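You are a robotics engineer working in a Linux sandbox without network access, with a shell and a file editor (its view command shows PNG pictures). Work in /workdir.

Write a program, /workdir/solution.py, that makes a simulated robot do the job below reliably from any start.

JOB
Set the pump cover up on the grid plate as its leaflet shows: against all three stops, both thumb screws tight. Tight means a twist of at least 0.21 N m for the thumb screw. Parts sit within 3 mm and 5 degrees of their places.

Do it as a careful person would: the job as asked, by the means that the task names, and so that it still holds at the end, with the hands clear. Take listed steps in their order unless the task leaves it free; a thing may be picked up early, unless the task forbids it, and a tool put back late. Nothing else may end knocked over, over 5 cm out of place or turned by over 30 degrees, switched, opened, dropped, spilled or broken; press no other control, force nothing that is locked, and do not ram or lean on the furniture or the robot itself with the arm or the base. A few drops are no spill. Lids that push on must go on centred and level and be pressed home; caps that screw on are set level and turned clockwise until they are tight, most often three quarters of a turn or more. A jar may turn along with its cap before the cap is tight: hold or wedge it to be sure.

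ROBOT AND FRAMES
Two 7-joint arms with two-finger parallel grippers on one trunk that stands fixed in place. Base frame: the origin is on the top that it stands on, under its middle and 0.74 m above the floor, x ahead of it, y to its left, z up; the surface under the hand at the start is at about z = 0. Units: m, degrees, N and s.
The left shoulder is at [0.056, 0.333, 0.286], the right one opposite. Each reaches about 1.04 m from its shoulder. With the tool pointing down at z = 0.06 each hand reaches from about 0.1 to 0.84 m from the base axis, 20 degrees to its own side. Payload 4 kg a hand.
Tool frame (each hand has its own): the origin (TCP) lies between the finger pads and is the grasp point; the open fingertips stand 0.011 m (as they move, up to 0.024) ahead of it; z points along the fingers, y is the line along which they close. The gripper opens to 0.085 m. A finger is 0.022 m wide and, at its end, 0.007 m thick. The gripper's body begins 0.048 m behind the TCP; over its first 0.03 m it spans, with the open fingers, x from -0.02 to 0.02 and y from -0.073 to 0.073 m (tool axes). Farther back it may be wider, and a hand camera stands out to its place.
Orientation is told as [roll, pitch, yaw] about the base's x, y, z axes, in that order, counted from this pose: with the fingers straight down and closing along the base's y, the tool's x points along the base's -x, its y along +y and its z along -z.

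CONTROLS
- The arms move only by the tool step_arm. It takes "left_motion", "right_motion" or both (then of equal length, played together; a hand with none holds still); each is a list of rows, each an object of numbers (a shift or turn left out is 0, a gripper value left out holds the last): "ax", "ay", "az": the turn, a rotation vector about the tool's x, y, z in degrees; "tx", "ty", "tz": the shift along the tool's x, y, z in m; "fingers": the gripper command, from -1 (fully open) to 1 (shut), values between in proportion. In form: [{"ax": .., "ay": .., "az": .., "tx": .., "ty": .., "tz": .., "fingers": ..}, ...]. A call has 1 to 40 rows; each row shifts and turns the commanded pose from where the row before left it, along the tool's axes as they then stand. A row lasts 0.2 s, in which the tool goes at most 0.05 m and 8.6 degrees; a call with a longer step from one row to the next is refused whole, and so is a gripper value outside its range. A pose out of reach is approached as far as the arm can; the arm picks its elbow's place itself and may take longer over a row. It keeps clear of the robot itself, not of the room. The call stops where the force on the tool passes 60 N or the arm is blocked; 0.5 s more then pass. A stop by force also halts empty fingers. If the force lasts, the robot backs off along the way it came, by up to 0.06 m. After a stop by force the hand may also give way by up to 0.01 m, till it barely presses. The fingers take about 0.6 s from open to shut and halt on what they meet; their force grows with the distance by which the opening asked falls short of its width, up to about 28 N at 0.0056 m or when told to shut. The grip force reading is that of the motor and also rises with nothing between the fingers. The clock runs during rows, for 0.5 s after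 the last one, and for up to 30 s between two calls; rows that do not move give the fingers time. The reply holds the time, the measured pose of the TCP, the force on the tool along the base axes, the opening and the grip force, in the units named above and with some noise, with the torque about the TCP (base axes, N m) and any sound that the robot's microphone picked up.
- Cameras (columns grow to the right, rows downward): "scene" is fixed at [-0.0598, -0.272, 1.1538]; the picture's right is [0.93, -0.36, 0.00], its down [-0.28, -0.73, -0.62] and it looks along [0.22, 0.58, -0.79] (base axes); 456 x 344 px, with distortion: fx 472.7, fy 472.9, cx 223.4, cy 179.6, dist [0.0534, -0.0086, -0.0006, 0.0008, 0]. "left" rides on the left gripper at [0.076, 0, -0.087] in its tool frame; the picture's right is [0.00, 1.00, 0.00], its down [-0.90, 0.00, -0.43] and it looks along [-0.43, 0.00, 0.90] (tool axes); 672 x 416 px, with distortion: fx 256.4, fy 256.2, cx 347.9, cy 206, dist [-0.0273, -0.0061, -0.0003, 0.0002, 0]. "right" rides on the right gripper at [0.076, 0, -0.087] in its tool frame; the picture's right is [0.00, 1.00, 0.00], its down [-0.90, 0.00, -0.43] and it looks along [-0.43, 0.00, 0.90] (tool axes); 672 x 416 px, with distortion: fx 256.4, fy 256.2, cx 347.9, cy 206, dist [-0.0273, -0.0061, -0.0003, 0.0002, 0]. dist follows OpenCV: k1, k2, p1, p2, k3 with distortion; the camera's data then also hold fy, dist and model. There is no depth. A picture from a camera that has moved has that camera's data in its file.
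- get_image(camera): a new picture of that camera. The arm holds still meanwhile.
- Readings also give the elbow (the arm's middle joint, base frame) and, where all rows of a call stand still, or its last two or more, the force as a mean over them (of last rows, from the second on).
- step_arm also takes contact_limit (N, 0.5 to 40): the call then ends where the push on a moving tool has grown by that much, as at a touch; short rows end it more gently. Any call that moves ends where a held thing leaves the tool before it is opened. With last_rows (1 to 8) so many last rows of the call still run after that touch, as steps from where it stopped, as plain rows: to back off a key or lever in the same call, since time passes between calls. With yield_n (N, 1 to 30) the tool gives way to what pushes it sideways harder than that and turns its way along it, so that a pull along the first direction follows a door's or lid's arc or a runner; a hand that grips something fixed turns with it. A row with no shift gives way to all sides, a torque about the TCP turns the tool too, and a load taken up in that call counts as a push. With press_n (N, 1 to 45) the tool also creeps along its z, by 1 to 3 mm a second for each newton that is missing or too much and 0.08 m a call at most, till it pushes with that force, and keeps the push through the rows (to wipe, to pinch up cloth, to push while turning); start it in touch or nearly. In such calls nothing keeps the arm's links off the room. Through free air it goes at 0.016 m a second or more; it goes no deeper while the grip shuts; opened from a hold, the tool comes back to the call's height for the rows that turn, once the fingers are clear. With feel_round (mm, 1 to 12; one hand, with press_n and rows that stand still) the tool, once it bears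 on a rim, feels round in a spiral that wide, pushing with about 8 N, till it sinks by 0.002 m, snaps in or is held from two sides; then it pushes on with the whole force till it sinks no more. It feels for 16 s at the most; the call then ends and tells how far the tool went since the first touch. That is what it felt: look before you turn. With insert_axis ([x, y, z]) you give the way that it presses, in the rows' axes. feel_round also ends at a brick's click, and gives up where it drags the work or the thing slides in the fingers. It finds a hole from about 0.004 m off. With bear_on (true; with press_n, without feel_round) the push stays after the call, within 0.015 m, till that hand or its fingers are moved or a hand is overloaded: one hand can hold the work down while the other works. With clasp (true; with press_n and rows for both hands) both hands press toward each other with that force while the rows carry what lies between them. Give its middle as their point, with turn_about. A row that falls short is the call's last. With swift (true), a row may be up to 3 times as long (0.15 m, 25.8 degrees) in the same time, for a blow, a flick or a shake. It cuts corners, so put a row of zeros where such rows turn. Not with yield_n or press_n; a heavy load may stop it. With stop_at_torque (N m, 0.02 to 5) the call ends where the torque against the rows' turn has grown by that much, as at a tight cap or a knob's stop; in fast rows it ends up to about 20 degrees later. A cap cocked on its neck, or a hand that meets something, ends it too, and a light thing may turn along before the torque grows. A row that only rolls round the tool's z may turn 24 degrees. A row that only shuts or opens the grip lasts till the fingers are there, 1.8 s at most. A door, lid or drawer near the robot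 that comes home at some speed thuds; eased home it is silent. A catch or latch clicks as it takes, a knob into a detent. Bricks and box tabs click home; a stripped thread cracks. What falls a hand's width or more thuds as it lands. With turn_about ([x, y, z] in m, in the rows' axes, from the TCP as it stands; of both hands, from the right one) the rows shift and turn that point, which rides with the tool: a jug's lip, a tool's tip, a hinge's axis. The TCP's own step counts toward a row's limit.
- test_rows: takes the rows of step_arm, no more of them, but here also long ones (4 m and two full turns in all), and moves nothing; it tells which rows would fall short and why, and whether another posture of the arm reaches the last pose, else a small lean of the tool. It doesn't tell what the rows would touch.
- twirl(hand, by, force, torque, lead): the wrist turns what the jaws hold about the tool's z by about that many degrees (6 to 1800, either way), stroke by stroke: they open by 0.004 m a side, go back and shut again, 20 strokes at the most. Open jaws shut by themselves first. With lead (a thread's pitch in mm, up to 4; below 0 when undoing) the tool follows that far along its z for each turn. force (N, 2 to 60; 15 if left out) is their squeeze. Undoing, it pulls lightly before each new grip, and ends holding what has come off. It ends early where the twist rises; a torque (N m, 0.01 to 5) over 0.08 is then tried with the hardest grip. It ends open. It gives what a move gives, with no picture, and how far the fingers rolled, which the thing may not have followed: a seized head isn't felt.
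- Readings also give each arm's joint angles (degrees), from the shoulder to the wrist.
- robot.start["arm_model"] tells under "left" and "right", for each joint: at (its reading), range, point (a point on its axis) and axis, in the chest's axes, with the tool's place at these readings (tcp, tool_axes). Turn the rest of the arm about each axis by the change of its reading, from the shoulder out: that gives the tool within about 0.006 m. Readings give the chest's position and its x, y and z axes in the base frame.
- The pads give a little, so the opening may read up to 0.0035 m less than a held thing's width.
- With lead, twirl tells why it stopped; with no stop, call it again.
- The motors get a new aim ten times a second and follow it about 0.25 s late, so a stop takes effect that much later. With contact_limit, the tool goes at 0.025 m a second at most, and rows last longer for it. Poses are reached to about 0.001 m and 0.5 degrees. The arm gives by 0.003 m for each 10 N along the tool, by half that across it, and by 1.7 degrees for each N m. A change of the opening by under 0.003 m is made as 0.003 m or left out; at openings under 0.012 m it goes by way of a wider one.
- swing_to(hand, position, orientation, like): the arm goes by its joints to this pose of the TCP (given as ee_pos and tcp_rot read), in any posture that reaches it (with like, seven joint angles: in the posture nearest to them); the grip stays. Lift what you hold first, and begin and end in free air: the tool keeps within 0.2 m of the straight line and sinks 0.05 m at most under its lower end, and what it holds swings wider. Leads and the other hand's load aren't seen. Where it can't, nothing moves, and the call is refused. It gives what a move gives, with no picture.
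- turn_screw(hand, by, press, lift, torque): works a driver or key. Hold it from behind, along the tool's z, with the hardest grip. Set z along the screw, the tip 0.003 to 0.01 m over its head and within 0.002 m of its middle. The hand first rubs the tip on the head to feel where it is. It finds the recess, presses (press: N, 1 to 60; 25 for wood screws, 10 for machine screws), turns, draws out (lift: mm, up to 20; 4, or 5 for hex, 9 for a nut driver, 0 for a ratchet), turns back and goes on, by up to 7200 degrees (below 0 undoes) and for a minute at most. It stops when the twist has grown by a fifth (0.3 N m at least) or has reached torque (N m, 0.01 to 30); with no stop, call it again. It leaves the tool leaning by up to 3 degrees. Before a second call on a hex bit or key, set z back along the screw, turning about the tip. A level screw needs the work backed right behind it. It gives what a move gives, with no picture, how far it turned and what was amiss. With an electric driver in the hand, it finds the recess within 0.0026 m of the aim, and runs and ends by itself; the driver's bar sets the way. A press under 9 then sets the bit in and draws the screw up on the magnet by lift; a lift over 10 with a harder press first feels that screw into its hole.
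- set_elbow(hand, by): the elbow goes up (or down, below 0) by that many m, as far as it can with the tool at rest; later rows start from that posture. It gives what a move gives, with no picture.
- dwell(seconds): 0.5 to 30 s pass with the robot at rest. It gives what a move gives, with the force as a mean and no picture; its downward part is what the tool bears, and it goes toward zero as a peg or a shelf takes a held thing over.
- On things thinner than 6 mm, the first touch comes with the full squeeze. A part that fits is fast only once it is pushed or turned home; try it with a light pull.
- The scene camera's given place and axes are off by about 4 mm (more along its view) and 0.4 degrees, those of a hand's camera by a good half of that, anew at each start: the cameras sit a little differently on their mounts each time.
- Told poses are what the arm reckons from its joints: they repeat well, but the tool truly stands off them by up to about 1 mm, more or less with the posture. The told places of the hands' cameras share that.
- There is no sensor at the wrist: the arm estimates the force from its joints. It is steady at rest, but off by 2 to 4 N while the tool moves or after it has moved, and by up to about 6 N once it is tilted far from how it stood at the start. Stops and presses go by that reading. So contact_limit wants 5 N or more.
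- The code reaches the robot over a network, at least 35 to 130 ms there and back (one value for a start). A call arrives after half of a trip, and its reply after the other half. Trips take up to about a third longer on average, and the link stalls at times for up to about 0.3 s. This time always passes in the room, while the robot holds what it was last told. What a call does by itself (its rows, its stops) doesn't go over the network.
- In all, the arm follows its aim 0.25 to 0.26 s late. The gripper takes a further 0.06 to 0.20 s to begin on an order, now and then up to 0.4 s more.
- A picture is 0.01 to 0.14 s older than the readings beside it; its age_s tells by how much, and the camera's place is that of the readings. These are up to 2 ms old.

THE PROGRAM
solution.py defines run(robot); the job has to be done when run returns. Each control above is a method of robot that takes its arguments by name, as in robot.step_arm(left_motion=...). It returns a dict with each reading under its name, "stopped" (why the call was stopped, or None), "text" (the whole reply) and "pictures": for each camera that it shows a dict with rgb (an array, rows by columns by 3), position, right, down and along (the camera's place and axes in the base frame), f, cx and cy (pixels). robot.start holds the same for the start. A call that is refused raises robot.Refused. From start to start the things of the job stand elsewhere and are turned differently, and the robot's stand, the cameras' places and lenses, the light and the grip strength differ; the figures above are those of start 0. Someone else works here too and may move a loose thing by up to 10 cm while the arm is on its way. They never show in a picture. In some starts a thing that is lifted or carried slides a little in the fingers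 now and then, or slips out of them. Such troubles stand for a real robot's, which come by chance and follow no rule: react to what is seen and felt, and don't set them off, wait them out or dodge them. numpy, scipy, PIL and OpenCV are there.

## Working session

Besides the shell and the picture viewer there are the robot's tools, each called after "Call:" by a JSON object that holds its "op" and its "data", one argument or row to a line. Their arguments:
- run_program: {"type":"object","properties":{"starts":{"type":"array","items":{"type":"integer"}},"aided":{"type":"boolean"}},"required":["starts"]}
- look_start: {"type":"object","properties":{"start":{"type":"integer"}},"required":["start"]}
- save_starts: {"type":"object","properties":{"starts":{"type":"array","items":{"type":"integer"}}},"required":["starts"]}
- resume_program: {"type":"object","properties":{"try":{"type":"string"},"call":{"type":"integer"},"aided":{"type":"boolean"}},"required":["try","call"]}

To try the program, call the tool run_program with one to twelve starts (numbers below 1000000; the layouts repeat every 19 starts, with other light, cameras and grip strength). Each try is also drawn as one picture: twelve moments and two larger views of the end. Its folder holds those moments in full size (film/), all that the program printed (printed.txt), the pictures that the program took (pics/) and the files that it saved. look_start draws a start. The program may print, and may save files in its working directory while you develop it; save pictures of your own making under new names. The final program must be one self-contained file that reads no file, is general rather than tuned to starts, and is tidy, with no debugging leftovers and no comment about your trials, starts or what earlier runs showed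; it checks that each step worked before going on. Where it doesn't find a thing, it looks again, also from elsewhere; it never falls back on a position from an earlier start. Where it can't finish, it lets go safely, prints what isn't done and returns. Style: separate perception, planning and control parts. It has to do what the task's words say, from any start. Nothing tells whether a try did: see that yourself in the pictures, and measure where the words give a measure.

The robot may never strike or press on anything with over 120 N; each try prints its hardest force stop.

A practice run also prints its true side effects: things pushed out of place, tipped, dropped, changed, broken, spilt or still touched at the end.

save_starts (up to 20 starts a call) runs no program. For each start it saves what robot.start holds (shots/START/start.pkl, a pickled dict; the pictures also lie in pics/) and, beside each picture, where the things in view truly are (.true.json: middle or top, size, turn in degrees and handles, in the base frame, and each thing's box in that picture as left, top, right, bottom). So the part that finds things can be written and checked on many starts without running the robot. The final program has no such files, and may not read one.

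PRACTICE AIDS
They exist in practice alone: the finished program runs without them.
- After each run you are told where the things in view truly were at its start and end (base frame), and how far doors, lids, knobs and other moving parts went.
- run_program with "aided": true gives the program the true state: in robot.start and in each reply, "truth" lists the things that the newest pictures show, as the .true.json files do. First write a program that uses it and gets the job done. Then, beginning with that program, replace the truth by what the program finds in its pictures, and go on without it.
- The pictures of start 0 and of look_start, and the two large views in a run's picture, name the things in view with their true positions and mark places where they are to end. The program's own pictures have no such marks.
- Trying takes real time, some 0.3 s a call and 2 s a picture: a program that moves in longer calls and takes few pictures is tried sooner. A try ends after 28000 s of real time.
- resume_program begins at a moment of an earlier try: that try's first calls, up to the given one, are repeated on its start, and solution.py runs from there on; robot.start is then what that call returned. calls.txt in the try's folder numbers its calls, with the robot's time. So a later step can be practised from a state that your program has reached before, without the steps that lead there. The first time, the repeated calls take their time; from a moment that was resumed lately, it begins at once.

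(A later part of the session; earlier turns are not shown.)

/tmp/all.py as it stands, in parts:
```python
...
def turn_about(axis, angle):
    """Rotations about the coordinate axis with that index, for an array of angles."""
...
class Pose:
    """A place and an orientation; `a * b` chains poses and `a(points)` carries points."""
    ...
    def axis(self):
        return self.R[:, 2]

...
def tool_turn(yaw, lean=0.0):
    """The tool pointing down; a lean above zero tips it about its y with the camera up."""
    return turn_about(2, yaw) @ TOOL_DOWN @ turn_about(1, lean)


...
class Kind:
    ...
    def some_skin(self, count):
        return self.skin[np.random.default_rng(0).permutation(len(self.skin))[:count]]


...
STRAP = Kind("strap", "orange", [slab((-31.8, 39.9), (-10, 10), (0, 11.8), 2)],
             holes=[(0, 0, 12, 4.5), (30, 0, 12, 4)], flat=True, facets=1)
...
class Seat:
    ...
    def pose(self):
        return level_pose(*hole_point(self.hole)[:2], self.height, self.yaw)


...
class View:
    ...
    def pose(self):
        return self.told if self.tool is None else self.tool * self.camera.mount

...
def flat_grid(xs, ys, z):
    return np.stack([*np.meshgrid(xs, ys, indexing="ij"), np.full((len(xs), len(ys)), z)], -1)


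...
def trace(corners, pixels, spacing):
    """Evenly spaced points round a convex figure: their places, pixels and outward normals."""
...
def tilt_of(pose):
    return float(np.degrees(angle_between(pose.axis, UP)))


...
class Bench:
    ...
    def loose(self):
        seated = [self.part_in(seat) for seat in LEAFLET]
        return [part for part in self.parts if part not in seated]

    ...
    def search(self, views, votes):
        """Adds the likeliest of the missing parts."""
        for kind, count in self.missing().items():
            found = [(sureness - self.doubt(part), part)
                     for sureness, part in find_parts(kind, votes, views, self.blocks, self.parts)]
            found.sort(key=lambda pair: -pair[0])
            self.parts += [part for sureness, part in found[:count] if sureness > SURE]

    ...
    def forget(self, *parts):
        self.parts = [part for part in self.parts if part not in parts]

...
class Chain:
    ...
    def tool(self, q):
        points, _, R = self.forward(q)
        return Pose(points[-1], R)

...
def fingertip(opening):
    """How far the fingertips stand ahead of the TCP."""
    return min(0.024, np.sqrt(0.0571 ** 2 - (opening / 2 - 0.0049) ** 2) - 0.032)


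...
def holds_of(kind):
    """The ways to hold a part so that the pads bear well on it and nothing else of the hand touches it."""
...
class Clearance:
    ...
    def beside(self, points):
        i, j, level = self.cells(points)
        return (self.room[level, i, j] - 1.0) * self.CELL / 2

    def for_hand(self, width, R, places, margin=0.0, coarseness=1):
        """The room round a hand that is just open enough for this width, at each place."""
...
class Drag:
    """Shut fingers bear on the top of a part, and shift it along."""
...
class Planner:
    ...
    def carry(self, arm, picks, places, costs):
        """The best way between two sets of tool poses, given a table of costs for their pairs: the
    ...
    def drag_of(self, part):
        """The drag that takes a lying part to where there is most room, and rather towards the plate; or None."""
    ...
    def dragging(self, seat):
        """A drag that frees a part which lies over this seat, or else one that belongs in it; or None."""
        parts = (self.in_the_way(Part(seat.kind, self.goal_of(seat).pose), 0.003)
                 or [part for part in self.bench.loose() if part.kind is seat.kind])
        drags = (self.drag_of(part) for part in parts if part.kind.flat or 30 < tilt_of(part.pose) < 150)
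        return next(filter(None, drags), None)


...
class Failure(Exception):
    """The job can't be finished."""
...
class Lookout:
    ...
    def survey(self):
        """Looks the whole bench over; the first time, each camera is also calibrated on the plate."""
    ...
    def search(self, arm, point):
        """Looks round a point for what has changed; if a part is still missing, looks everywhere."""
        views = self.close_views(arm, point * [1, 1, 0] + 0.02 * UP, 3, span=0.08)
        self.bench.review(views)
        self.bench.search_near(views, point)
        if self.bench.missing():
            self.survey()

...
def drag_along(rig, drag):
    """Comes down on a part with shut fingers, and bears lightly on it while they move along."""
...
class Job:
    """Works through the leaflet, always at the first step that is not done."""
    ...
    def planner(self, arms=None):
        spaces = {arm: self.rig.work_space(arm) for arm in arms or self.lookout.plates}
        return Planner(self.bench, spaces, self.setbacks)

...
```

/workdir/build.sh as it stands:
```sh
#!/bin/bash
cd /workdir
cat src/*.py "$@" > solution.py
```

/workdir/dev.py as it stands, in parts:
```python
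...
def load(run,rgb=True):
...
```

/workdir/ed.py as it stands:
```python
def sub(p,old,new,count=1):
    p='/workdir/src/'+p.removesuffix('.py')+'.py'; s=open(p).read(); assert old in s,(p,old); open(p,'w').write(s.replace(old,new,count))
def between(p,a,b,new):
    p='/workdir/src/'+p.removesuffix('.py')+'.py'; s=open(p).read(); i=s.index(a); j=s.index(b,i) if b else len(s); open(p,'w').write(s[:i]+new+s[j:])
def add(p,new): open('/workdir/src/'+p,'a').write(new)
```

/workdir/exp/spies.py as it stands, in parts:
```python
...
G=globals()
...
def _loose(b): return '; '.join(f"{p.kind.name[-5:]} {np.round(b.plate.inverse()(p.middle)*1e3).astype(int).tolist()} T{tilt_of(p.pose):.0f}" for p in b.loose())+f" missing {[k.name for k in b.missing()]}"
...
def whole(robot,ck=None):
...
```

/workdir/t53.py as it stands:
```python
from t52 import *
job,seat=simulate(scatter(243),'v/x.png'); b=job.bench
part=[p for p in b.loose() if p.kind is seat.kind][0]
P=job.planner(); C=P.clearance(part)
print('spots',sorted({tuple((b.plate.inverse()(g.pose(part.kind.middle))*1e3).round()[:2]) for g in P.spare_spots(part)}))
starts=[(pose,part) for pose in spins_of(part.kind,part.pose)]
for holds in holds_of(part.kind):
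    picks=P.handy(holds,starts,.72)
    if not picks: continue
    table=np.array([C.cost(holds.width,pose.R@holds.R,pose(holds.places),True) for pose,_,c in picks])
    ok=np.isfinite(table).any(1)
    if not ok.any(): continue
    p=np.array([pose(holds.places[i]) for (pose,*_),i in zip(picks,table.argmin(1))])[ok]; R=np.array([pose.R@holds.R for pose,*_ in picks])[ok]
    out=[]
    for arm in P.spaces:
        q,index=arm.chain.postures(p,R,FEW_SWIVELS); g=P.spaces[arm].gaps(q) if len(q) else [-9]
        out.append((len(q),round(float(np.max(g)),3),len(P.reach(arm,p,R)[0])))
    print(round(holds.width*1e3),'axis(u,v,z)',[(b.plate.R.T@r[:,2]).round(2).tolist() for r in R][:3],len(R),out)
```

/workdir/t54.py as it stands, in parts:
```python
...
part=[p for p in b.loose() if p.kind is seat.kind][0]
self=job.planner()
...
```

```bash
cd /workdir && grep -n "def tool_turn" -A6 src/*.py; cat > e4.py <<'E'
from ed import *
between('38_moves','    def drag_of(self, part):','    def dragging(self, seat):','''    def drag_of(self, part):
        """The drag that takes a lying part to where there is most room, and rather towards the plate; or None.
        The hand leans a little where it would not reach otherwise."""
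        clearance, skin = self.clearance(part), part.pose(part.kind.some_skin(400))
        crest = skin[skin[:, 2] > skin[:, 2].max() - 0.001].mean(0)
        spots = crest + flat_grid(*[np.arange(-0.006, 0.007, 0.003)] * 2, 0.0).reshape(-1, 3)
        ways = turn_about(2, np.radians(range(0, 360, 20)))[:, :, 0]
        shifts = np.arange(0, 0.05, 0.004)[:, None, None] * ways
        room = clearance.beside(skin[skin[:, 2] > skin[:, 2].min() + 0.004] + shifts[:, :, None])
        jammed, ease = (room < 0).mean(-1), np.minimum(room, 0.03).mean(-1)
        ease -= 0.04 * np.linalg.norm(crest + shifts - self.bench.plate.p, axis=-1)
        gain = (ease - ease[0]) * np.logical_and.accumulate(jammed < jammed[0] + 0.01)
        useful = np.argsort(-gain.max(0))[:(gain.max(0) > 0.001).sum()]
        for lean, way in itertools.product(np.radians([0, 15, -15]), useful):
            shift, turns = shifts[gain[:, way].argmax(), way], tool_turn(np.radians(range(0, 360, 30)), lean)
            tips = fingertip(0.0) * turns[:, :, 2]
            room = np.array([np.min([clearance.for_hand(0.0, R, spots - tip + share * shift, coarseness=2)
                                     for share in (0, 0.5, 1)], 0) for R, tip in zip(turns, tips)])
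            costs = np.where(room >= clearance.TIGHT, 100 * np.linalg.norm(spots - crest, axis=1), np.inf)
            p, table = spots[costs.argmin(1)] - tips, np.where(np.eye(len(turns)), costs.min(1), np.inf)
            for arm in self.spaces:
                found = self.carry(arm, (p, turns), (p + shift, turns), table)
                if found:
                    i, posture = found[1]
                    return Drag(arm, part, Pose(p[i], turns[i]), posture, shift)
        return None

''')
E
PYTHONPATH=. python e4.py; time python t52.py 227 243
```

```text
src/00_head.py:118:def tool_turn(yaw, lean=0.0):
src/00_head.py-119-    """The tool pointing down; a lean above zero tips it about its y with the camera up."""
src/00_head.py-120-    return turn_about(2, yaw) @ TOOL_DOWN @ turn_about(1, lean)
src/00_head.py-121-
227
   r rest (-0.109,0.105) T0 -> (-1, 1) w20 lean 0/0 gap 8.0/8.0 cost 1.5
   r rest (-0.090,-0.157) T90 -> (-1, -1) w20 lean -30/60 gap 8.0/8.0 cost 7.5
   r stop (-0.304,0.062) T0 -> (-3, -2) w16 lean -15/-15 gap 8.0/8.0 cost 1.9
   r stop (-0.291,-0.014) T90 -> (3, -2) w16 lean -30/60 gap 4.0/8.0 cost 7.5
NO MOVE rest at hole (1, 0) [-0.0306  0.0257  0.    ]
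   r rest (-0.309,0.012) T90 -> bench w20 lean 15/0 gap 7.5/8.0 cost 9.0
   r rest (-0.090,-0.300) T90 -> (1, 0) w20 lean -30/60 gap 8.0/8.0 cost 5.5
   r stop (-0.090,-0.060) T0 -> (-2, 1) w16 lean 0/0 gap 8.0/8.0 cost 1.3
   r stop (0.090,-0.060) T0 -> (-1, 2) w16 lean 0/0 gap 8.0/8.0 cost 1.8
   r stop (-0.160,-0.158) T0 -> (1, 2) w16 lean -15/-15 gap 8.0/8.0 cost 2.9
   r heel post (0.152,0.053) T90 -> (-3, 0) w18 lean 45/-45 gap 8.0/8.0 cost 5.8
NO MOVE heel post at hole (3, 0) [ 0.0451 -0.0164  0.    ]
   l heel post (0.322,-0.028) T90 -> bench w18 lean 0/0 gap 2.0/8.0 cost 6.5
   r heel post (0.170,0.060) T90 -> (3, 0) w18 lean 45/-45 gap 8.0/8.0 cost 5.4
   r cover (-0.062,0.154) T0 -> (0, 0) w34 lean 0/0 gap 8.0/8.0 cost 1.9
   r strap (0.153,0.137) T0 -> (-2, 0) w20 lean 0/0 gap 8.0/4.0 cost 3.0
   l strap (-0.196,0.192) T0 -> (2, 0) w20 lean 0/0 gap 5.0/8.0 cost 4.1
   l thumb screw (0.204,-0.106) T0 -> (-2, 0) w28 lean 0/0 gap 8.0/8.0 cost 2.4
   l thumb screw (0.217,0.121) T80 -> (2, 0) w28 lean 20/-60 gap 8.0/8.0 cost 3.9
   r tower (0.118,0.169) T0 -> (-3, 2) w26 lean 0/0 gap 8.0/8.0 cost 1.3
   l tower (0.075,0.130) T84 -> (3, 2) w26 lean 39/-45 gap 8.0/8.0 cost 3.7
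243
   r rest (0.082,-0.146) T0 -> (-1, 1) w20 lean 0/0 gap 7.3/8.0 cost 1.9
   r rest (-0.101,0.194) T0 -> (-1, -1) w20 lean 0/0 gap 8.0/8.0 cost 2.1
   r rest (0.089,-0.112) T90 -> (1, 0) w20 lean -30/60 gap 6.5/8.0 cost 6.0
   l stop (-0.123,0.167) T0 -> (-2, 1) w16 lean 0/0 gap 8.0/8.0 cost 1.5
   r stop (0.135,-0.104) T90 -> (-3, -2) w16 lean 30/-60 gap 2.0/8.0 cost 6.5
   r stop (-0.090,-0.060) T0 -> (-1, 2) w16 lean 0/0 gap 8.0/8.0 cost 1.5
NO MOVE stop at hole (1, 2) [ 0.0083 -0.0473  0.    ]
   r stop (-0.258,-0.148) T90 -> bench w16 lean -15/-15 gap 8.0/8.0 cost 6.0
   r stop (-0.070,-0.200) T90 -> (1, 2) w16 lean -30/60 gap 8.0/8.0 cost 5.5
   r heel post (0.241,0.183) T0 -> (-3, 0) w18 lean 0/0 gap 8.0/8.0 cost 1.7
   r heel post (0.194,0.136) T90 -> bench w18 lean 15/15 gap 8.0/6.5 cost 5.7
   l heel post (0.130,0.140) T90 -> (3, 0) w18 lean -30/60 gap 8.0/8.0 cost 5.3
   l cover (-0.043,0.152) T0 -> (0, 0) w34 lean 0/0 gap 8.0/8.0 cost 1.7
   l strap (-0.284,0.189) T0 -> (-2, 0) w20 lean 0/0 gap 8.0/4.5 cost 2.9
   r strap (-0.002,-0.108) T0 -> (2, 0) w20 lean 0/0 gap 4.5/4.5 cost 3.1
   l thumb screw (0.133,-0.156) T80 -> (-2, 0) w28 lean -20/60 gap 8.0/8.0 cost 4.1
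   r thumb screw (0.170,-0.134) T80 -> (2, 0) w28 lean -20/60 gap 8.0/8.0 cost 4.0
   r tower (0.048,0.153) T0 -> (-3, 2) w26 lean 0/0 gap 8.0/8.0 cost 1.3
   l tower (0.297,-0.049) T84 -> bench w10 lean -6/-6 gap 6.0/8.0 cost 5.3
   l tower (0.220,-0.180) T84 -> (3, -2) w10 lean -24/60 gap 8.0/8.0 cost 3.2
   l tower (0.090,-0.060) T0 -> (3, 2) w26 lean 0/0 gap 8.0/8.0 cost 1.5
real	3m4.467s
user	3m3.642s
sys	0m1.213s
```

```bash
cd /workdir && ls exp; cat exp/all.py; cat exp/spies.py; grep -l drag exp/*.py
```

```text
all.py
e1.py
e2.py
e20.py
e21.py
e22.py
e3.py
e4.py
spies.py

def run(robot): whole(robot)

import sys; sys.path.insert(0,'/workdir'); import dev
G=globals()
def _d(a,b,k):
    c=np.zeros(3) if k.flat else k.middle
    return f"d{np.round((a(c)-b(c))*1e3,1).tolist()} r{np.round(np.degrees(rotation_vector(a.R@b.R.T)),1).tolist()}"
def _state(b):
    out=[]
    for seat in LEAFLET:
        p=b.part_in(seat)
        if p:
            s,t=misfit(p.kind,b.plate.inverse()*p.pose,seat.pose); out.append(f"{p.kind.name[-5:]}{np.round(s*1e3,1).tolist()}{t:.1f}".replace(' ',''))
    return ' '.join(out)
def _loose(b): return '; '.join(f"{p.kind.name[-5:]} {np.round(b.plate.inverse()(p.middle)*1e3).astype(int).tolist()} T{tilt_of(p.pose):.0f}" for p in b.loose())+f" missing {[k.name for k in b.missing()]}"
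def install():
    S=dev.spy
    S(Planner,'towards',lambda m,s,seat: dev.describe(m,s.bench,G) if m else 'NONE')
    S(Job,'sighted',lambda m,s,m0: dev.describe(m,s.bench,G) if m else 'NONE')
    S(G,'in_hand',lambda r,k,held,v,d: 'NONE' if r is None else _d(r,held,k)+f" like {likeness(k,v.tool*r,v.with_free(v.free*0+1))[1]:.2f} agree {support(k,v.tool*r,v.with_free(v.free*0+1)) or 0:.2f}")
    S(G,'identify',lambda r,k,pt,v,b,e=(): e and (f"{r[1]:.2f} T{tilt_of(r[0]):.0f} "+_d(r[0],e[0],k) if r[0] else 'NONE'))
    S(Bench,'review',lambda r,s,*a: r and 'GONE '+str([(p.kind.name,p.middle.round(3).tolist()) for p in r]))
    S(Bench,'take_stock',lambda r,s,v: f"{len(v)} views, {len(s.holders)} holders; "+_loose(s))
    S(Bench,'search_near',lambda r,s,*a: _loose(s))
    S(Lookout,'inspect',lambda r,s,a: _state(s.bench))
    S(Transfer,'release',lambda r,s,p: 'ended '+_d(s.part.pose,s.move.place.part_pose,s.kind))
    S(Lookout,'calibrate',lambda r,s,a,v: f"{a.side} {a in s.plates and (s.plates[a].p.round(4).tolist(),round(float(np.degrees(s.plates[a].yaw)),2))} mount {_d(a.camera.mount,CAMERA_IN_TOOL,PLATE)}")
    S(G,'bearing_on_stops',lambda r,c: str((r*1e3).round(2)))
    S(G,'still_there',lambda r,k,p,v: f"{k.name} NONE" if r is None else filling(k,r,v)+agreement(k,r,v)<1.3 and f"{k.name} "+_d(r,p,k)+f" like {filling(k,r,v):.2f} agree {agreement(k,r,v):.2f}")
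    import builtins
    import traceback
    def _print(*a):
        dev.trace('PRINT',*a); builtins.print(*a)
        e=sys.exc_info()[1]
        if e is not None and not isinstance(e,(Setback,Failure)): dev.trace('CRASH',traceback.format_exc())
    G['print']=_print
    adv=Job.advance
    def advance(s): dev.checkpoint(s,G,str(s.bench.first_gap())); adv(s)
    Job.advance=advance
_run=run
def whole(robot,ck=None):
    install(); robot=dev.Traced(robot)
    if not ck: return _run(robot)
    robot.n=int(ck.split('/')[-1]); job=dev.restore(f'/workdir/runs/{ck.split("/")[0]}/ck/{robot.n}.gz',G,robot)
    for a in job.rig.arms: a.read(robot.start)
    survey=Lookout.survey
    def skip(s): Lookout.survey=survey
    Lookout.survey=skip; real=Rig,Job
    def the_job(r):
        G['Rig'],G['Job']=real; return job
    G['Rig'],G['Job']=(lambda r:job.rig),the_job
    _run(robot)
exp/e21.py
```

```bash
cd /workdir && cat exp/e21.py; cat src/40_arm.py
```

```text
def run(robot):
    def work(s):
        s.stuck_at=None
        dev.trace('BEFORE',_loose(s.bench))
        for kind in (STOP,STRAP,SCREW,POST):
            part=[p for p in s.bench.loose() if p.kind is kind and (kind.flat or tilt_of(p.pose)>30)][0]
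            d=s.planner().drag_of(part)
            dev.trace('DRAG',kind.name,(s.bench.plate.inverse()(part.middle)*1e3).round(), d and (d.arm.side,(s.bench.plate.R.T@d.shift*1e3).round(),'axis',(s.bench.plate.R.T@part.pose.axis).round(2)))
            if d:
                try:
                    drag_along(s.rig,d)
                except Setback as e: dev.trace('SETBACK',e)
                s.bench.forget(part); s.lookout.search(d.arm,part.middle+d.shift)
    Job.work=work
    whole(robot,'021_start44/276')


# ======================================================================================
# Control: one arm
# ======================================================================================

class Failure(Exception):
    """The job can't be finished."""


class Setback(Exception):
    """A step did not work; the job may go on in another way."""


class Refusal(Setback):
    """The robot did not take a call, and nothing moved."""


def steps(start, goal, length, turn=np.radians(7.5)):
    """Poses on the straight way from start to goal, no farther apart than this."""
    twist = np.concatenate([goal.p - start.p, rotation_vector(goal.R @ start.R.T)])
    count = int(np.ceil(max(np.linalg.norm(twist[:3]) / length, np.linalg.norm(twist[3:]) / turn, 1)))
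    return [start.nudged(twist * (i + 1) / count) for i in range(count)]


class Arm:
    """One arm with its gripper and camera, and its latest readings."""
    TOUCH = 7.0

    def __init__(self, rig, side):
        start = rig.robot.start
        self.rig, self.side = rig, side
        self.chain = Chain(start["arm_model"][side], np.array(start["chest position"]))
        self.camera = Camera(start["pictures"][side])
        self.load = None        # the part in the fingers, with its pose in the tool frame
        self.read(start)
        self.aim = self.pose    # the commanded pose, from which rows count

    def read(self, reply):
        def reading(name):
            return np.array(reply[f"{self.side}_{name}"], float)

        if f"{self.side}_ee_pos" in reply:
            turn = Rotation.from_euler("xyz", reading("tcp_rot"), degrees=True).as_matrix()
            self.pose = Pose(reading("ee_pos"), turn @ TOOL_DOWN)
            self.posture = np.radians(reading("joint angles"))
            self.opening = float(reading("opening"))

    def picture(self):
        picture = self.rig.call("get_image", camera=self.side)["pictures"][self.side]
        return View(self.camera, picture, self.pose, self.opening)

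    def play(self, rows, **options):
        """Plays rows, and returns why they were stopped, or None."""
        stopped = self.rig.call("step_arm", **{f"{self.side}_motion": rows}, **options)["stopped"]
        if stopped or "press_n" in options:
            self.aim = self.pose
        return stopped

    def follow(self, poses, **options):
        for some in batches(poses, 40):
            rows = []
            for pose in some:
                step, self.aim = self.aim.inverse() * pose, pose
                numbers = [*step.p, *np.degrees(rotation_vector(step.R))]
                rows.append(dict(zip(("tx", "ty", "tz", "ax", "ay", "az"), map(float, numbers))))
            stopped = self.play(rows, **options)
            if stopped:
                return stopped
        return None

    def glide(self, goal, pace=0.03):
        """Goes straight to a pose through free air."""
        for _ in range(2):
            stopped = self.follow(steps(self.aim, goal, pace))
            if stopped:
                raise Setback(f"the {self.side} hand was stopped: {stopped}")
            if np.linalg.norm(self.pose.p - goal.p) < 0.0025:
                return
            self.aim = self.pose
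        raise Setback(f"the {self.side} hand did not get there")

    def feel(self, goal, slowly=0.015, force=TOUCH):
        """Goes straight towards a pose, the last part slowly, until it touches something.
        Returns how far short of the pose it ended."""
        way = goal.p - self.aim.p
        poses = [self.aim]
        if np.linalg.norm(way) > slowly + 0.002:
            poses += steps(self.aim, goal.shifted(-slowly * unit(way)), 0.004)
        self.follow(poses[1:] + steps(poses[-1], goal, 0.0015), contact_limit=force)
        return float((goal.p - self.pose.p) @ unit(way))

    def settle(self, goal):
        """Creeps sideways to a pose, making up for the joints' friction."""
        self.follow(steps(self.aim, Pose(np.append(goal.p[:2], self.aim.p[2]), goal.R), 0.001))
        for _ in range(6):
            error = (goal.p - self.pose.p) * [1, 1, 0]
            if np.abs(error).max() < 0.0003:
                return
            self.follow([self.aim.shifted(0.7 * np.clip(error, -0.001, 0.001))])

    def press(self, direction, force, seconds=1.0, **options):
        """Pushes along a direction with a steady force."""
        return self.play([{}] * round(seconds / 0.2), press_n=force,
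                         insert_axis=(self.pose.R.T @ direction).tolist(), **options)

    def open_to(self, opening):
        self.play([{"fingers": float(np.clip(1 - 2 * opening / FULL_OPENING, -1, 1))}])

    def swing(self, posture, splits=2):
        """Moves the joints straight to a posture, in shorter legs where the robot refuses. Returns
        whether the arm came to that very posture. Only a small rest of the way is made by rows, in
        which the robot places its elbow without regard to the room."""
        goal = self.chain.tool(posture)
        try:
            reply = self.rig.call("swing_to", hand=self.side, position=goal.p.tolist(),
                                  orientation=euler_angles(goal.R @ TOOL_DOWN), like=np.degrees(posture).tolist())
        except Refusal:
            if splits:
                return self.swing(halfway(self.posture, posture), splits - 1) and self.swing(posture, splits - 1)
            if np.abs(self.posture - posture).max() > 0.3 or straightness(posture) > 0:
                return False
            self.glide(goal)
        else:
            self.aim = self.pose if reply["stopped"] else goal
            if reply["stopped"]:
                raise Setback(f"the {self.side} arm was stopped: {reply['stopped']}")
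        return np.abs(self.posture - posture).max() < 0.35

    def twirl(self, **arguments):
        """Turns what lies between the fingers. Returns why that was stopped, or None."""
        stopped = self.rig.call("twirl", hand=self.side, **arguments)["stopped"]
        self.aim = self.pose
        return stopped

    def balls(self):
        """Balls that cover the fingers and what they hold."""
        if self.load is None:
            return finger_balls(self.opening)
        points = self.load.pose(self.load.kind.some_skin(40))
        return np.concatenate([finger_balls(self.opening), np.column_stack([points, np.full(len(points), 0.006)])])


# ======================================================================================
# Control: getting about. One arm works while the other waits, high over its own side.
# ======================================================================================

class Rig:
    """The robot's two arms."""

    def __init__(self, robot):
        self.robot = robot
        self.arms = [Arm(self, side) for side in ("left", "right")]
        self.plate = None
        self.parking = {}

    def call(self, name, **arguments):
        try:
            reply = getattr(self.robot, name)(**arguments)
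        except self.robot.Refused as refusal:
            raise Refusal(f"{name} was refused: {refusal}") from None
        for arm in self.arms:
            arm.read(reply)
        return reply

    def other(self, arm):
        return self.arms[arm is self.arms[0]]

    def space(self, arm):
        other = self.other(arm)
        return FreeSpace(arm.chain, self.plate, other.chain, other.posture, arm.balls())

    def work_space(self, arm):
        """An arm's free space for gripping, once the other one is parked."""
        other = self.other(arm)
        parked = self.parking.get(other)
        if parked is None:
            parked = parking_postures(self.space(other), other.posture)[0]
        return FreeSpace(arm.chain, self.plate, other.chain, parked, finger_balls(0.036))

    def under_mast(self, arm):
        """Whether the mast or its bracket keeps the hand from going straight up."""
        centres, radii = body_balls(arm.chain, arm.posture[None], arm.balls())
        lifts, hand = np.arange(0.01, TRAVEL_FLOOR, 0.01)[:, None, None] * UP, len(ARM_BALLS)
        return ball_gaps(centres[:, hand:] + lifts, radii[hand:], MAST_BALLS).min() < 0.001

    def rise(self, arm):
        lift = self.space(arm).floor_lift(arm.posture[None])[0]
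        if lift > 0.004:
            arm.glide(arm.pose.shifted(lift * UP))

    def travel_to(self, arm, postures):
        """Takes an arm to the first of these postures to which there is a clear way."""
        self.rise(arm)
        for posture in postures[:4]:
            for _ in range(3):
                path = self.space(arm).path(arm.posture, posture)
                if not path:
                    break
                if all(arm.swing(leg) for corner in path for leg in swings(arm.chain, arm.posture, corner)):
                    return
        raise Setback(f"there is no clear way for the {arm.side} arm")

    def park(self, arm):
        if arm not in self.parking or np.abs(self.parking[arm] - arm.posture).max() > 0.1:
            self.rise(arm)
            self.travel_to(arm, parking_postures(self.space(arm), arm.posture))
            self.parking[arm] = arm.posture

    def call_on(self, arm):
        self.park(self.other(arm))

    def hover_posture(self, arm, tool, posture):
        """The posture like this one that has the hand at travelling height over a pose."""
        low, _ = arm.chain.solve(posture[None], tool.p[None], tool.R[None], rounds=8)
        lift = max(self.space(arm).floor_lift(low)[0], 0)
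        high, reached = arm.chain.solve(low, (tool.p + lift * UP)[None], tool.R[None], rounds=8)
        if not reached[0] or arm.chain.slack(high[0]) < MIN_SLACK / 2:
            raise Setback(f"the {arm.side} arm does not reach")
        return high[0]

    def can_carry(self, move):
        """Whether there is a clear way from one end of a move to the other."""
        ends = [self.hover_posture(move.arm, stance.stand_off, stance.posture) for stance in (move.pick, move.place)]
        return self.space(move.arm).path(*ends) is not None

    def come_down_to(self, arm, tool, posture):
        """Brings the hand to a pose from above, or straight there if it is close."""
        step = arm.pose.inverse() * tool
        if np.linalg.norm(step.p) > 0.015 or np.linalg.norm(rotation_vector(step.R)) > 0.15:
            self.travel_to(arm, [self.hover_posture(arm, tool, posture)])
        arm.glide(tool)
```

```bash
cd /workdir && cat > exp/e23.py <<'E'

def run(robot):
    def work(s):
        s.lookout.survey()
        dev.trace('BEFORE',_loose(s.bench))
        parts=[p for p in s.bench.loose() if p.kind is STRAP or (not p.kind.flat and 30<tilt_of(p.pose)<150)][:5]
        for n,part in enumerate(parts):
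            if part not in s.bench.parts: continue
            real=G['tool_turn']; forced=np.radians(15 if n%2 else -15)
            holds_of(part.kind)
            G['tool_turn']=lambda yaw,lean=0.0: real(yaw,forced)
            try: d=s.planner().drag_of(part)
            finally: G['tool_turn']=real
            P=s.bench.plate
            print('DRAG',part.kind.name,(part.middle*1e3).round(), d and (d.arm.side,(d.shift*1e3).round(),'axis',part.pose.axis.round(2),'tool',d.tool.axis.round(2)))
            if d:
                try: drag_along(s.rig,d)
                except Setback as e: print('SETBACK',e)
                s.bench.forget(part); s.lookout.search(d.arm,part.middle+d.shift)
                now=min((p for p in s.bench.parts if p.kind is part.kind),key=lambda p:np.linalg.norm(p.middle-part.middle-d.shift))
                print('   moved',((now.middle-part.middle)*1e3).round())
        raise Failure('experiment')
    Job.work=work
    whole(robot)
E
./build.sh exp/spies.py exp/e23.py
```

```text
(no output)
```

Call:
{"op": "run_program", "data": {
  "starts": [82,84],
  "aided": true
}}

```text
start 82: the program ran to its end; ended at 286 s after 127 calls; force stops 0; side effects: none; picture: runs/029_start82/film.png
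truly, at the start (base frame, m): blue rest middle [0.471, 0.658, 0.017], turned -54.0 degrees; blue rest middle [0.343, 0.758, 0.017], turned 31.0 degrees; blue rest middle [0.446, 0.501, 0.017], turned -144.0 degrees; red stop middle [0.1, 0.621, 0.026], turned 153.0 degrees; red stop middle [0.172, 0.675, 0.026], turned -173.0 degrees; red stop middle [0.451, 0.551, 0.008], turned 169.0 degrees; cast pump cover middle [0.478, 0.365, 0.017], turned -89.0 degrees; green heel post middle [0.414, 0.304, 0.009], turned -131.0 degrees; target tower middle [0.23, 0.188, 0.041], turned 56.0 degrees; clamp strap middle [0.45, 0.46, 0.006], turned 177.0 degrees; green heel post middle [0.449, 0.23, 0.009], turned -133.0 degrees; target tower middle [0.202, 0.133, 0.041], turned 37.0 degrees; clamp strap middle [0.48, 0.172, 0.006], turned 48.0 degrees; thumb screw middle [0.291, 0.275, 0.01], turned 110.0 degrees; thumb screw middle [0.336, 0.17, 0.039], turned -91.0 degrees; camera lens middle [0.323, 0.077, 0.021], turned -90.0 degrees
truly, at the end (base frame, m): blue rest middle [0.471, 0.658, 0.017], turned -54.0 degrees; blue rest middle [0.343, 0.758, 0.017], turned 31.0 degrees; blue rest middle [0.446, 0.501, 0.017], turned -144.0 degrees; red stop middle [0.1, 0.621, 0.026], turned 153.0 degrees; red stop middle [0.172, 0.675, 0.026], turned -173.0 degrees; red stop middle [0.448, 0.555, 0.008], turned 169.0 degrees; cast pump cover middle [0.478, 0.365, 0.017], turned -89.0 degrees; green heel post middle [0.426, 0.29, 0.009], turned 49.0 degrees; target tower middle [0.23, 0.188, 0.041], turned 56.0 degrees; clamp strap middle [0.458, 0.452, 0.006], turned 177.0 degrees; green heel post middle [0.487, 0.237, 0.009], turned -133.0 degrees; target tower middle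 [0.202, 0.133, 0.041], turned 37.0 degrees; clamp strap middle [0.478, 0.161, 0.006], turned 48.0 degrees; thumb screw middle [0.291, 0.275, 0.01], turned 110.0 degrees; thumb screw middle [0.336, 0.17, 0.039], turned -91.0 degrees
DRAG stop [452. 557.   8.] ('left', array([-12.,  10.,   0.]), 'axis', array([ 0.18,  0.98, -0.  ]), 'tool', array([ 0.22,  0.13, -0.97]))
   moved [-3.  5. -0.]
DRAG heel post [415. 303.   9.] ('left', array([ 15., -13.,   0.]), 'axis', array([ 0.75, -0.66,  0.  ]), 'tool', array([-0.22, -0.13, -0.97]))
   moved [ 12. -13.   0.]
DRAG heel post [448. 230.   9.] ('left', array([45., 16.,  0.]), 'axis', array([-0.73,  0.68, -0.  ]), 'tool', array([ 0.22,  0.13, -0.97]))
   moved [38.  8. -0.]
DRAG strap [450. 460.   6.] ('left', array([ 9., -8.,  0.]), 'axis', array([-0.,  0.,  1.]), 'tool', array([-0.22, -0.13, -0.97]))
   moved [ 8. -8. -0.]
DRAG strap [480. 171.   6.] ('left', array([ -2., -12.,   0.]), 'axis', array([ 0., -0.,  1.]), 'tool', array([ 0.22,  0.13, -0.97]))
   moved [ -2. -11.   0.]
The pump cover is not set up: experiment.
Not in place: rest at hole (-1, 1), rest at hole (-1, -1), rest at hole (1, 0), stop at hole (-2, 1), stop at hole (-1, 2), stop at hole (1, 2), heel post at hole (-3, 0), heel post at hole (3, 0), cover at hole (0, 0), strap at hole (-2, 0), strap at hole (2, 0), thumb screw at hole (-2, 0), thumb screw at hole (2, 0), tower at hole (-3, 2), tower at hole (3, 2).
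Not tight: thumb screw at hole (-2, 0), thumb screw at hole (2, 0).

start 84: the program ran to its end; ended at 303 s after 124 calls; force stops 0; side effects: none; picture: runs/029_start84/film.png
truly, at the start (base frame, m): blue rest middle [0.107, 0.106, 0.017], turned 67.0 degrees; blue rest middle [0.098, 0.204, 0.017], turned -144.0 degrees; blue rest middle [0.201, 0.317, 0.017], turned -110.0 degrees; red stop middle [0.261, 0.212, 0.008], turned -2.0 degrees; red stop middle [0.387, 0.398, 0.026], turned 53.0 degrees; red stop middle [0.434, 0.213, 0.026], turned 74.0 degrees; cast pump cover middle [0.486, 0.109, 0.017], turned 94.0 degrees; green heel post middle [0.204, 0.103, 0.026], turned -125.0 degrees; target tower middle [0.499, -0.05, 0.017], turned 145.0 degrees; clamp strap middle [0.476, 0.288, 0.006], turned 135.0 degrees; green heel post middle [0.223, -0.102, 0.026], turned 109.0 degrees; target tower middle [0.453, -0.206, 0.041], turned 17.0 degrees; clamp strap middle [0.481, -0.025, 0.006], turned -73.0 degrees; thumb screw middle [0.362, -0.055, 0.01], turned -150.0 degrees; thumb screw middle [0.32, -0.221, 0.01], turned -4.0 degrees; rest and stop holder middle [0.323, 0.29, 0.01], turned -90.0 degrees
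truly, at the end (base frame, m): blue rest middle [0.107, 0.106, 0.017], turned 67.0 degrees; blue rest middle [0.098, 0.204, 0.017], turned -144.0 degrees; blue rest middle [0.201, 0.317, 0.017], turned -110.0 degrees; red stop middle [0.248, 0.21, 0.008], turned 179.0 degrees; red stop middle [0.387, 0.398, 0.026], turned 53.0 degrees; red stop middle [0.434, 0.213, 0.026], turned 74.0 degrees; cast pump cover middle [0.486, 0.109, 0.017], turned 94.0 degrees; green heel post middle [0.204, 0.103, 0.026], turned -125.0 degrees; target tower middle [0.486, -0.047, 0.011], turned 129.0 degrees; clamp strap middle [0.478, 0.283, 0.006], turned 135.0 degrees; green heel post middle [0.223, -0.102, 0.026], turned 109.0 degrees; target tower middle [0.453, -0.206, 0.041], turned 17.0 degrees; clamp strap middle [0.439, -0.011, 0.006], turned -72.0 degrees; thumb screw middle [0.362, -0.055, 0.01], turned -150.0 degrees; thumb screw middle [0.321, -0.229, 0.01], turned -71.0 degrees
DRAG stop [261. 219.   8.] ('right', array([-48.,   0.,   0.]), 'axis', array([ 0.01,  1.  , -0.  ]), 'tool', array([-0.22,  0.13, -0.97]))
   moved [-12.  -2.   0.]
DRAG strap [476. 288.   6.] ('right', array([ -7., -39.,   0.]), 'axis', array([ 0., -0.,  1.]), 'tool', array([ 0.22,  0.13, -0.97]))
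   moved [ 2. -5.  0.]
DRAG strap [481. -25.   6.] ('right', array([-41.,  15.,   0.]), 'axis', array([-0., -0.,  1.]), 'tool', array([ 0.22, -0.13, -0.97]))
   moved [-42.  14.  -0.]
DRAG thumb screw [386. -63.  14.] ('right', array([ 18., -15.,   0.]), 'axis', array([ 0.93, -0.31,  0.17]), 'tool', array([-0.13,  0.22, -0.97]))
   moved [-0.  0.  0.]
DRAG thumb screw [ 295. -222.   14.] ('right', array([  3., -16.,   0.]), 'axis', array([-0.98, -0.03,  0.17]), 'tool', array([-0.22, -0.13, -0.97]))
   moved [  1. -11.  -0.]
The pump cover is not set up: experiment.
Not in place: rest at hole (-1, 1), rest at hole (-1, -1), rest at hole (1, 0), stop at hole (-2, 1), stop at hole (-1, 2), stop at hole (1, 2), heel post at hole (-3, 0), heel post at hole (3, 0), cover at hole (0, 0), strap at hole (-2, 0), strap at hole (2, 0), thumb screw at hole (-2, 0), thumb screw at hole (2, 0), tower at hole (-3, 2), tower at hole (3, 2).
Not tight: thumb screw at hole (-2, 0), thumb screw at hole (2, 0).
```

```bash
cd /workdir && ./build.sh; OMP_NUM_THREADS=1 OPENBLAS_NUM_THREADS=1 python t51.py 300 76 > scatter3.txt 2>&1; grep -B1 "^  " scatter3.txt
```

```text
Still running in the background as job /tmp/bash_jobs.1000/3edc4f99c0ef (pid 24920).
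```

```bash
cd /workdir; grep -c moves scatter3.txt; grep -B1 "^  " scatter3.txt; grep moves scatter3.txt | awk '{print $(NF-1)}' | sort -n | uniq -c
```

```text
76
345 L3 [312.  70.] moves 16 82s
   NO MOVE k=1 rest at hole (1, 0) [([-254.0, 263.0, 7.0], [575.0, 324.0, 23.0], 0)]
--
372 L11 [263. 120.] moves 16 102s
   NO MOVE k=0 stop at hole (1, 2) [([-311.0, -97.0, -8.0], [165.0, 431.0, 8.0], 90)]
     11 15
     17 16
     12 17
     16 18
     11 19
      7 20
      2 21
```

```bash
cd /workdir && (python t52.py 345 > a.txt &  python t52.py 372 > b.txt; wait); cat a.txt b.txt; python -c "
import cv2,numpy as np
cv2.imwrite('v/x.png',cv2.resize(np.hstack([cv2.imread('v/sc345.png'),cv2.imread('v/sc372.png')]),None,fx=.6,fy=.6,interpolation=cv2.INTER_AREA))"
```

```text
345
   r rest (0.013,-0.109) T0 -> (-1, 1) w20 lean 0/0 gap 8.0/8.0 cost 1.5
   l rest (-0.110,-0.181) T90 -> (-1, -1) w20 lean -30/60 gap 8.0/8.0 cost 5.5
   l strap (-0.290,0.233) T0 -> bench w20 lean 0/0 gap 8.0/8.0 cost 2.8
NO MOVE rest at hole (1, 0) None
372
   l rest (-0.248,0.144) T0 -> (-1, 1) w20 lean 0/0 gap 7.5/8.0 cost 2.6
   r rest (-0.328,0.012) T0 -> (-1, -1) w20 lean -30/-30 gap 8.0/8.0 cost 3.4
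   l rest (-0.241,-0.103) T90 -> bench w33 lean -30/0 gap 4.5/8.0 cost 10.0
   r rest (0.140,0.140) T90 -> (1, 0) w20 lean -30/60 gap 8.0/8.0 cost 5.6
   l stop (-0.171,0.167) T0 -> (-2, 1) w16 lean 0/0 gap 8.0/8.0 cost 2.6
   r stop (-0.313,-0.068) T0 -> (-1, 2) w16 lean 30/30 gap 8.0/8.0 cost 3.2
NO MOVE stop at hole (1, 2) None
```

View /workdir/v/x.png

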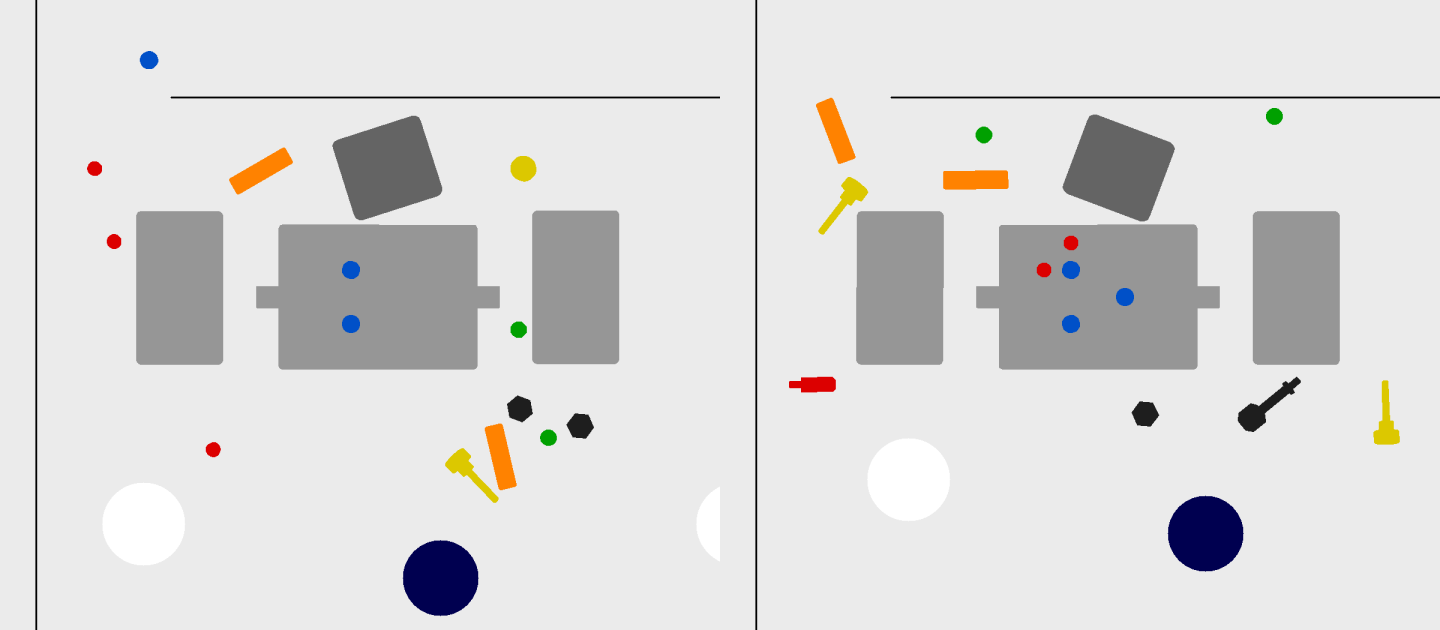

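```bash
cd /workdir && sed -e 's/scatter(243)/scatter(int(sys.argv[1]))/' t53.py > t55.py; (python t55.py 345 > a.txt & python t55.py 372 > b.txt; wait); tail -40 a.txt | cut -c1-200; tail -22 b.txt | cut -c1-200; python -c "
import pickle,numpy as np
D=pickle.load(open('pool.pkl','rb'))
print([(k,(s[4]*1e3).round().tolist()) for k in D for s in D[k] if s[4][1]>.2])"
```

```text
   r rest (0.013,-0.109) T0 -> (-1, 1) w20 lean 0/0 gap 8.0/8.0 cost 1.5
   l rest (-0.110,-0.181) T90 -> (-1, -1) w20 lean -30/60 gap 8.0/8.0 cost 5.5
   l strap (-0.290,0.233) T0 -> bench w20 lean 0/0 gap 8.0/8.0 cost 2.8
NO MOVE rest at hole (1, 0) None
spots [(np.float64(-250.0), np.float64(140.0)), (np.float64(-140.0), np.float64(80.0)), (np.float64(-70.0), np.float64(120.0)), (np.float64(-20.0), np.float64(-170.0))]
20 axis(u,v,z) [[0.18, 0.68, -0.71]] 1 [(0, -9.0, 0), (21, -0.008, 0)]
20 axis(u,v,z) [[0.25, 0.43, -0.87], [0.13, 0.48, -0.87]] 2 [(0, -9.0, 0), (52, -0.008, 0)]
20 axis(u,v,z) [[0.22, 0.13, -0.97], [0.18, 0.18, -0.97], [0.13, 0.22, -0.97]] 3 [(0, -9.0, 0), (74, 0.001, 0)]
20 axis(u,v,z) [[0.25, -0.07, -0.97], [0.26, 0.0, -0.97]] 2 [(0, -9.0, 0), (48, -0.012, 0)]
20 axis(u,v,z) [[0.43, -0.25, -0.87], [0.5, 0.0, -0.87], [0.43, 0.25, -0.87]] 6 [(0, -9.0, 0), (139, -0.008, 0)]
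20 axis(u,v,z) [[0.18, 0.68, -0.71]] 1 [(0, -9.0, 0), (21, -0.008, 0)]
   l rest (-0.248,0.144) T0 -> (-1, 1) w20 lean 0/0 gap 7.5/8.0 cost 2.6
   r rest (-0.328,0.012) T0 -> (-1, -1) w20 lean -30/-30 gap 8.0/8.0 cost 3.4
   l rest (-0.241,-0.103) T90 -> bench w33 lean -30/0 gap 4.5/8.0 cost 10.0
   r rest (0.140,0.140) T90 -> (1, 0) w20 lean -30/60 gap 8.0/8.0 cost 5.6
   l stop (-0.171,0.167) T0 -> (-2, 1) w16 lean 0/0 gap 8.0/8.0 cost 2.6
   r stop (-0.313,-0.068) T0 -> (-1, 2) w16 lean 30/30 gap 8.0/8.0 cost 3.2
NO MOVE stop at hole (1, 2) None
spots [(np.float64(-220.0), np.float64(140.0)), (np.float64(-60.0), np.float64(-300.0)), (np.float64(110.0), np.float64(-130.0)), (np.float64(140.0), np.float64(140.0))]
16 axis(u,v,z) [[-0.26, -0.0, -0.97]] 1 [(23, -0.008, 0), (0, -9.0, 0)]
16 axis(u,v,z) [[-0.5, -0.0, -0.87]] 1 [(26, 0.002, 0), (0, -9.0, 0)]
16 axis(u,v,z) [[-0.71, -0.0, -0.71]] 1 [(26, 0.002, 0), (0, -9.0, 0)]
16 axis(u,v,z) [[-0.87, -0.01, -0.5]] 1 [(23, -0.005, 0), (0, -9.0, 0)]
16 axis(u,v,z) [[-0.71, -0.0, -0.71]] 1 [(26, 0.002, 0), (0, -9.0, 0)]
16 axis(u,v,z) [[-0.5, -0.0, -0.87]] 1 [(26, -0.001, 0), (0, -9.0, 0)]
16 axis(u,v,z) [[-0.26, -0.0, -0.97]] 1 [(22, -0.006, 0), (0, -9.0, 0)]
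16 axis(u,v,z) [[0.0, -0.0, -1.0]] 1 [(0, -9.0, 0), (0, -9.0, 0)]
7 axis(u,v,z) [[-0.26, -0.0, -0.97]] 1 [(19, 0.001, 0), (0, -9.0, 0)]
[('rest', [-272.0, 266.0, 6.0]), ('stop', [-120.0, 203.0, 16.0]), ('heel post', [170.0, 207.0, 12.0])]
```

```bash
cd /workdir && ./build.sh && diff -ru src_027 src | grep -v "^ " | head -120; awk 'length>120' solution.py | wc -l; cp -r src src_030
```

```text
diff -ru src_027/10_kit.py src/10_kit.py
--- src_027/10_kit.py	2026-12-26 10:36:54.259323252 +0000
+++ src/10_kit.py	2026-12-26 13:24:07.501091638 +0000
@@ -165,7 +165,9 @@
-SPARE_HOLES = [(-3, -2), (3, -2), (-2, -2), (2, -2), (0, -2)]
+# Free holes along the front. A part can wait in the corner ones without hindering any step.
+CORNER_HOLES = ((-3, -2), (3, -2))
+SPARE_HOLES = (*CORNER_HOLES, (-2, -2), (2, -2), (0, -2))
diff -ru src_027/38_moves.py src/38_moves.py
--- src_027/38_moves.py	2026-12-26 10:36:54.259638306 +0000
+++ src/38_moves.py	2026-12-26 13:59:04.986382775 +0000
@@ -50,6 +50,11 @@
+def leading_to(move, onward):
+    """A move that prepares another one, at the cost of both. That is always more than the other one's alone."""
+    return replace(move, cost=max(move.cost - 3, 0.5) + onward.cost)
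+
+
@@ -186,12 +191,12 @@
-    def spare_holes(self, part):
-        """Goals in the free holes along the plate's front."""
+    def spare_holes(self, part, holes=SPARE_HOLES):
+        """Goals in those of these holes that are free."""
-        goals = [self.goal_of(Seat(part.kind, hole, depth)) for hole in SPARE_HOLES]
+        goals = [self.goal_of(Seat(part.kind, hole, depth)) for hole in holes]
@@ -226,11 +231,17 @@
+    def neighbours(self, part, points, reach):
+        """The other loose parts within that reach of any of these points, the nearest first."""
+        apart = {other: min(np.linalg.norm(other.middle - point) for point in points)
+                 for other in self.bench.loose() if other is not part}
+        return sorted((other for other in apart if apart[other] < reach), key=apart.get)
+
-        holes = [goal for goal in self.spare_holes(part)
+        holes = [goal for goal in self.spare_holes(part, CORNER_HOLES)
@@ -253,7 +264,7 @@
-            best = cheapest([best, move and onward and replace(move, cost=move.cost + onward.cost - 3)])
+            best = cheapest([best, move and onward and leading_to(move, onward)])
@@ -268,20 +279,23 @@
-
-        def distance(other):
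-            return min(np.linalg.norm(other.middle - end) for end in ends)
-
-        near = sorted((other for other in self.bench.loose() if other is not part and distance(other) < 0.12),
-                      key=distance)
+        near = self.neighbours(part, ends, 0.12)
-                    return replace(move, cost=move.cost + onward.cost - 3)
+                    return leading_to(move, onward)
+    def loosening(self, parts, goal):
+        """With no way in sight from any of these parts to the goal, a move that may open one up; or None."""
+        shun = [goal.pose.p, *(part.middle for part in parts)]
+        return (cheapest(map(self.laying_down, parts))
+                or cheapest(self.making_room(part, self.spare_spots(part)) for part in parts)
+                or cheapest(self.set_aside(other, shun)
+                            for part in parts for other in self.neighbours(part, [part.middle], 0.06)))
+
@@ -306,27 +320,28 @@
-        return (best or cheapest(map(self.laying_down, free))
-                or cheapest(self.making_room(part, self.spare_spots(part)) for part in free))
+        return best or self.loosening(free, goal)
-        """The drag that takes a lying part to where there is most room, and rather towards the plate; or None."""
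+        """The drag that takes a lying part to where there is most room, and rather towards the plate; or None.
+        The hand leans a little where it would not reach otherwise."""
-        spots = crest + flat_grid(*[np.arange(-0.006, 0.007, 0.003)] * 2, fingertip(0.0)).reshape(-1, 3)
+        spots = crest + flat_grid(*[np.arange(-0.006, 0.007, 0.003)] * 2, 0.0).reshape(-1, 3)
-        turns = tool_turn(np.radians(range(0, 360, 30)))
-        for way in np.argsort(-gain.max(0))[:(gain.max(0) > 0.001).sum()]:
-            shift = shifts[gain[:, way].argmax(), way]
-            room = np.array([np.min([clearance.for_hand(0.0, R, spots + share * shift, coarseness=2)
-                                     for share in (0, 0.5, 1)], 0) for R in turns])
-            costs = np.where(room >= clearance.TIGHT, 100 * np.linalg.norm((spots - crest)[:, :2], axis=1), np.inf)
-            p, table = spots[costs.argmin(1)], np.where(np.eye(len(turns)), costs.min(1), np.inf)
+        useful = np.argsort(-gain.max(0))[:(gain.max(0) > 0.001).sum()]
+        for lean, way in itertools.product(np.radians([0, 15, -15]), useful):
+            shift, turns = shifts[gain[:, way].argmax(), way], tool_turn(np.radians(range(0, 360, 30)), lean)
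+            tips = fingertip(0.0) * turns[:, :, 2]
+            room = np.array([np.min([clearance.for_hand(0.0, R, spots - tip + share * shift, coarseness=2)
+                                     for share in (0, 0.5, 1)], 0) for R, tip in zip(turns, tips)])
+            costs = np.where(room >= clearance.TIGHT, 100 * np.linalg.norm(spots - crest, axis=1), np.inf)
+            p, table = spots[costs.argmin(1)] - tips, np.where(np.eye(len(turns)), costs.min(1), np.inf)
0
```

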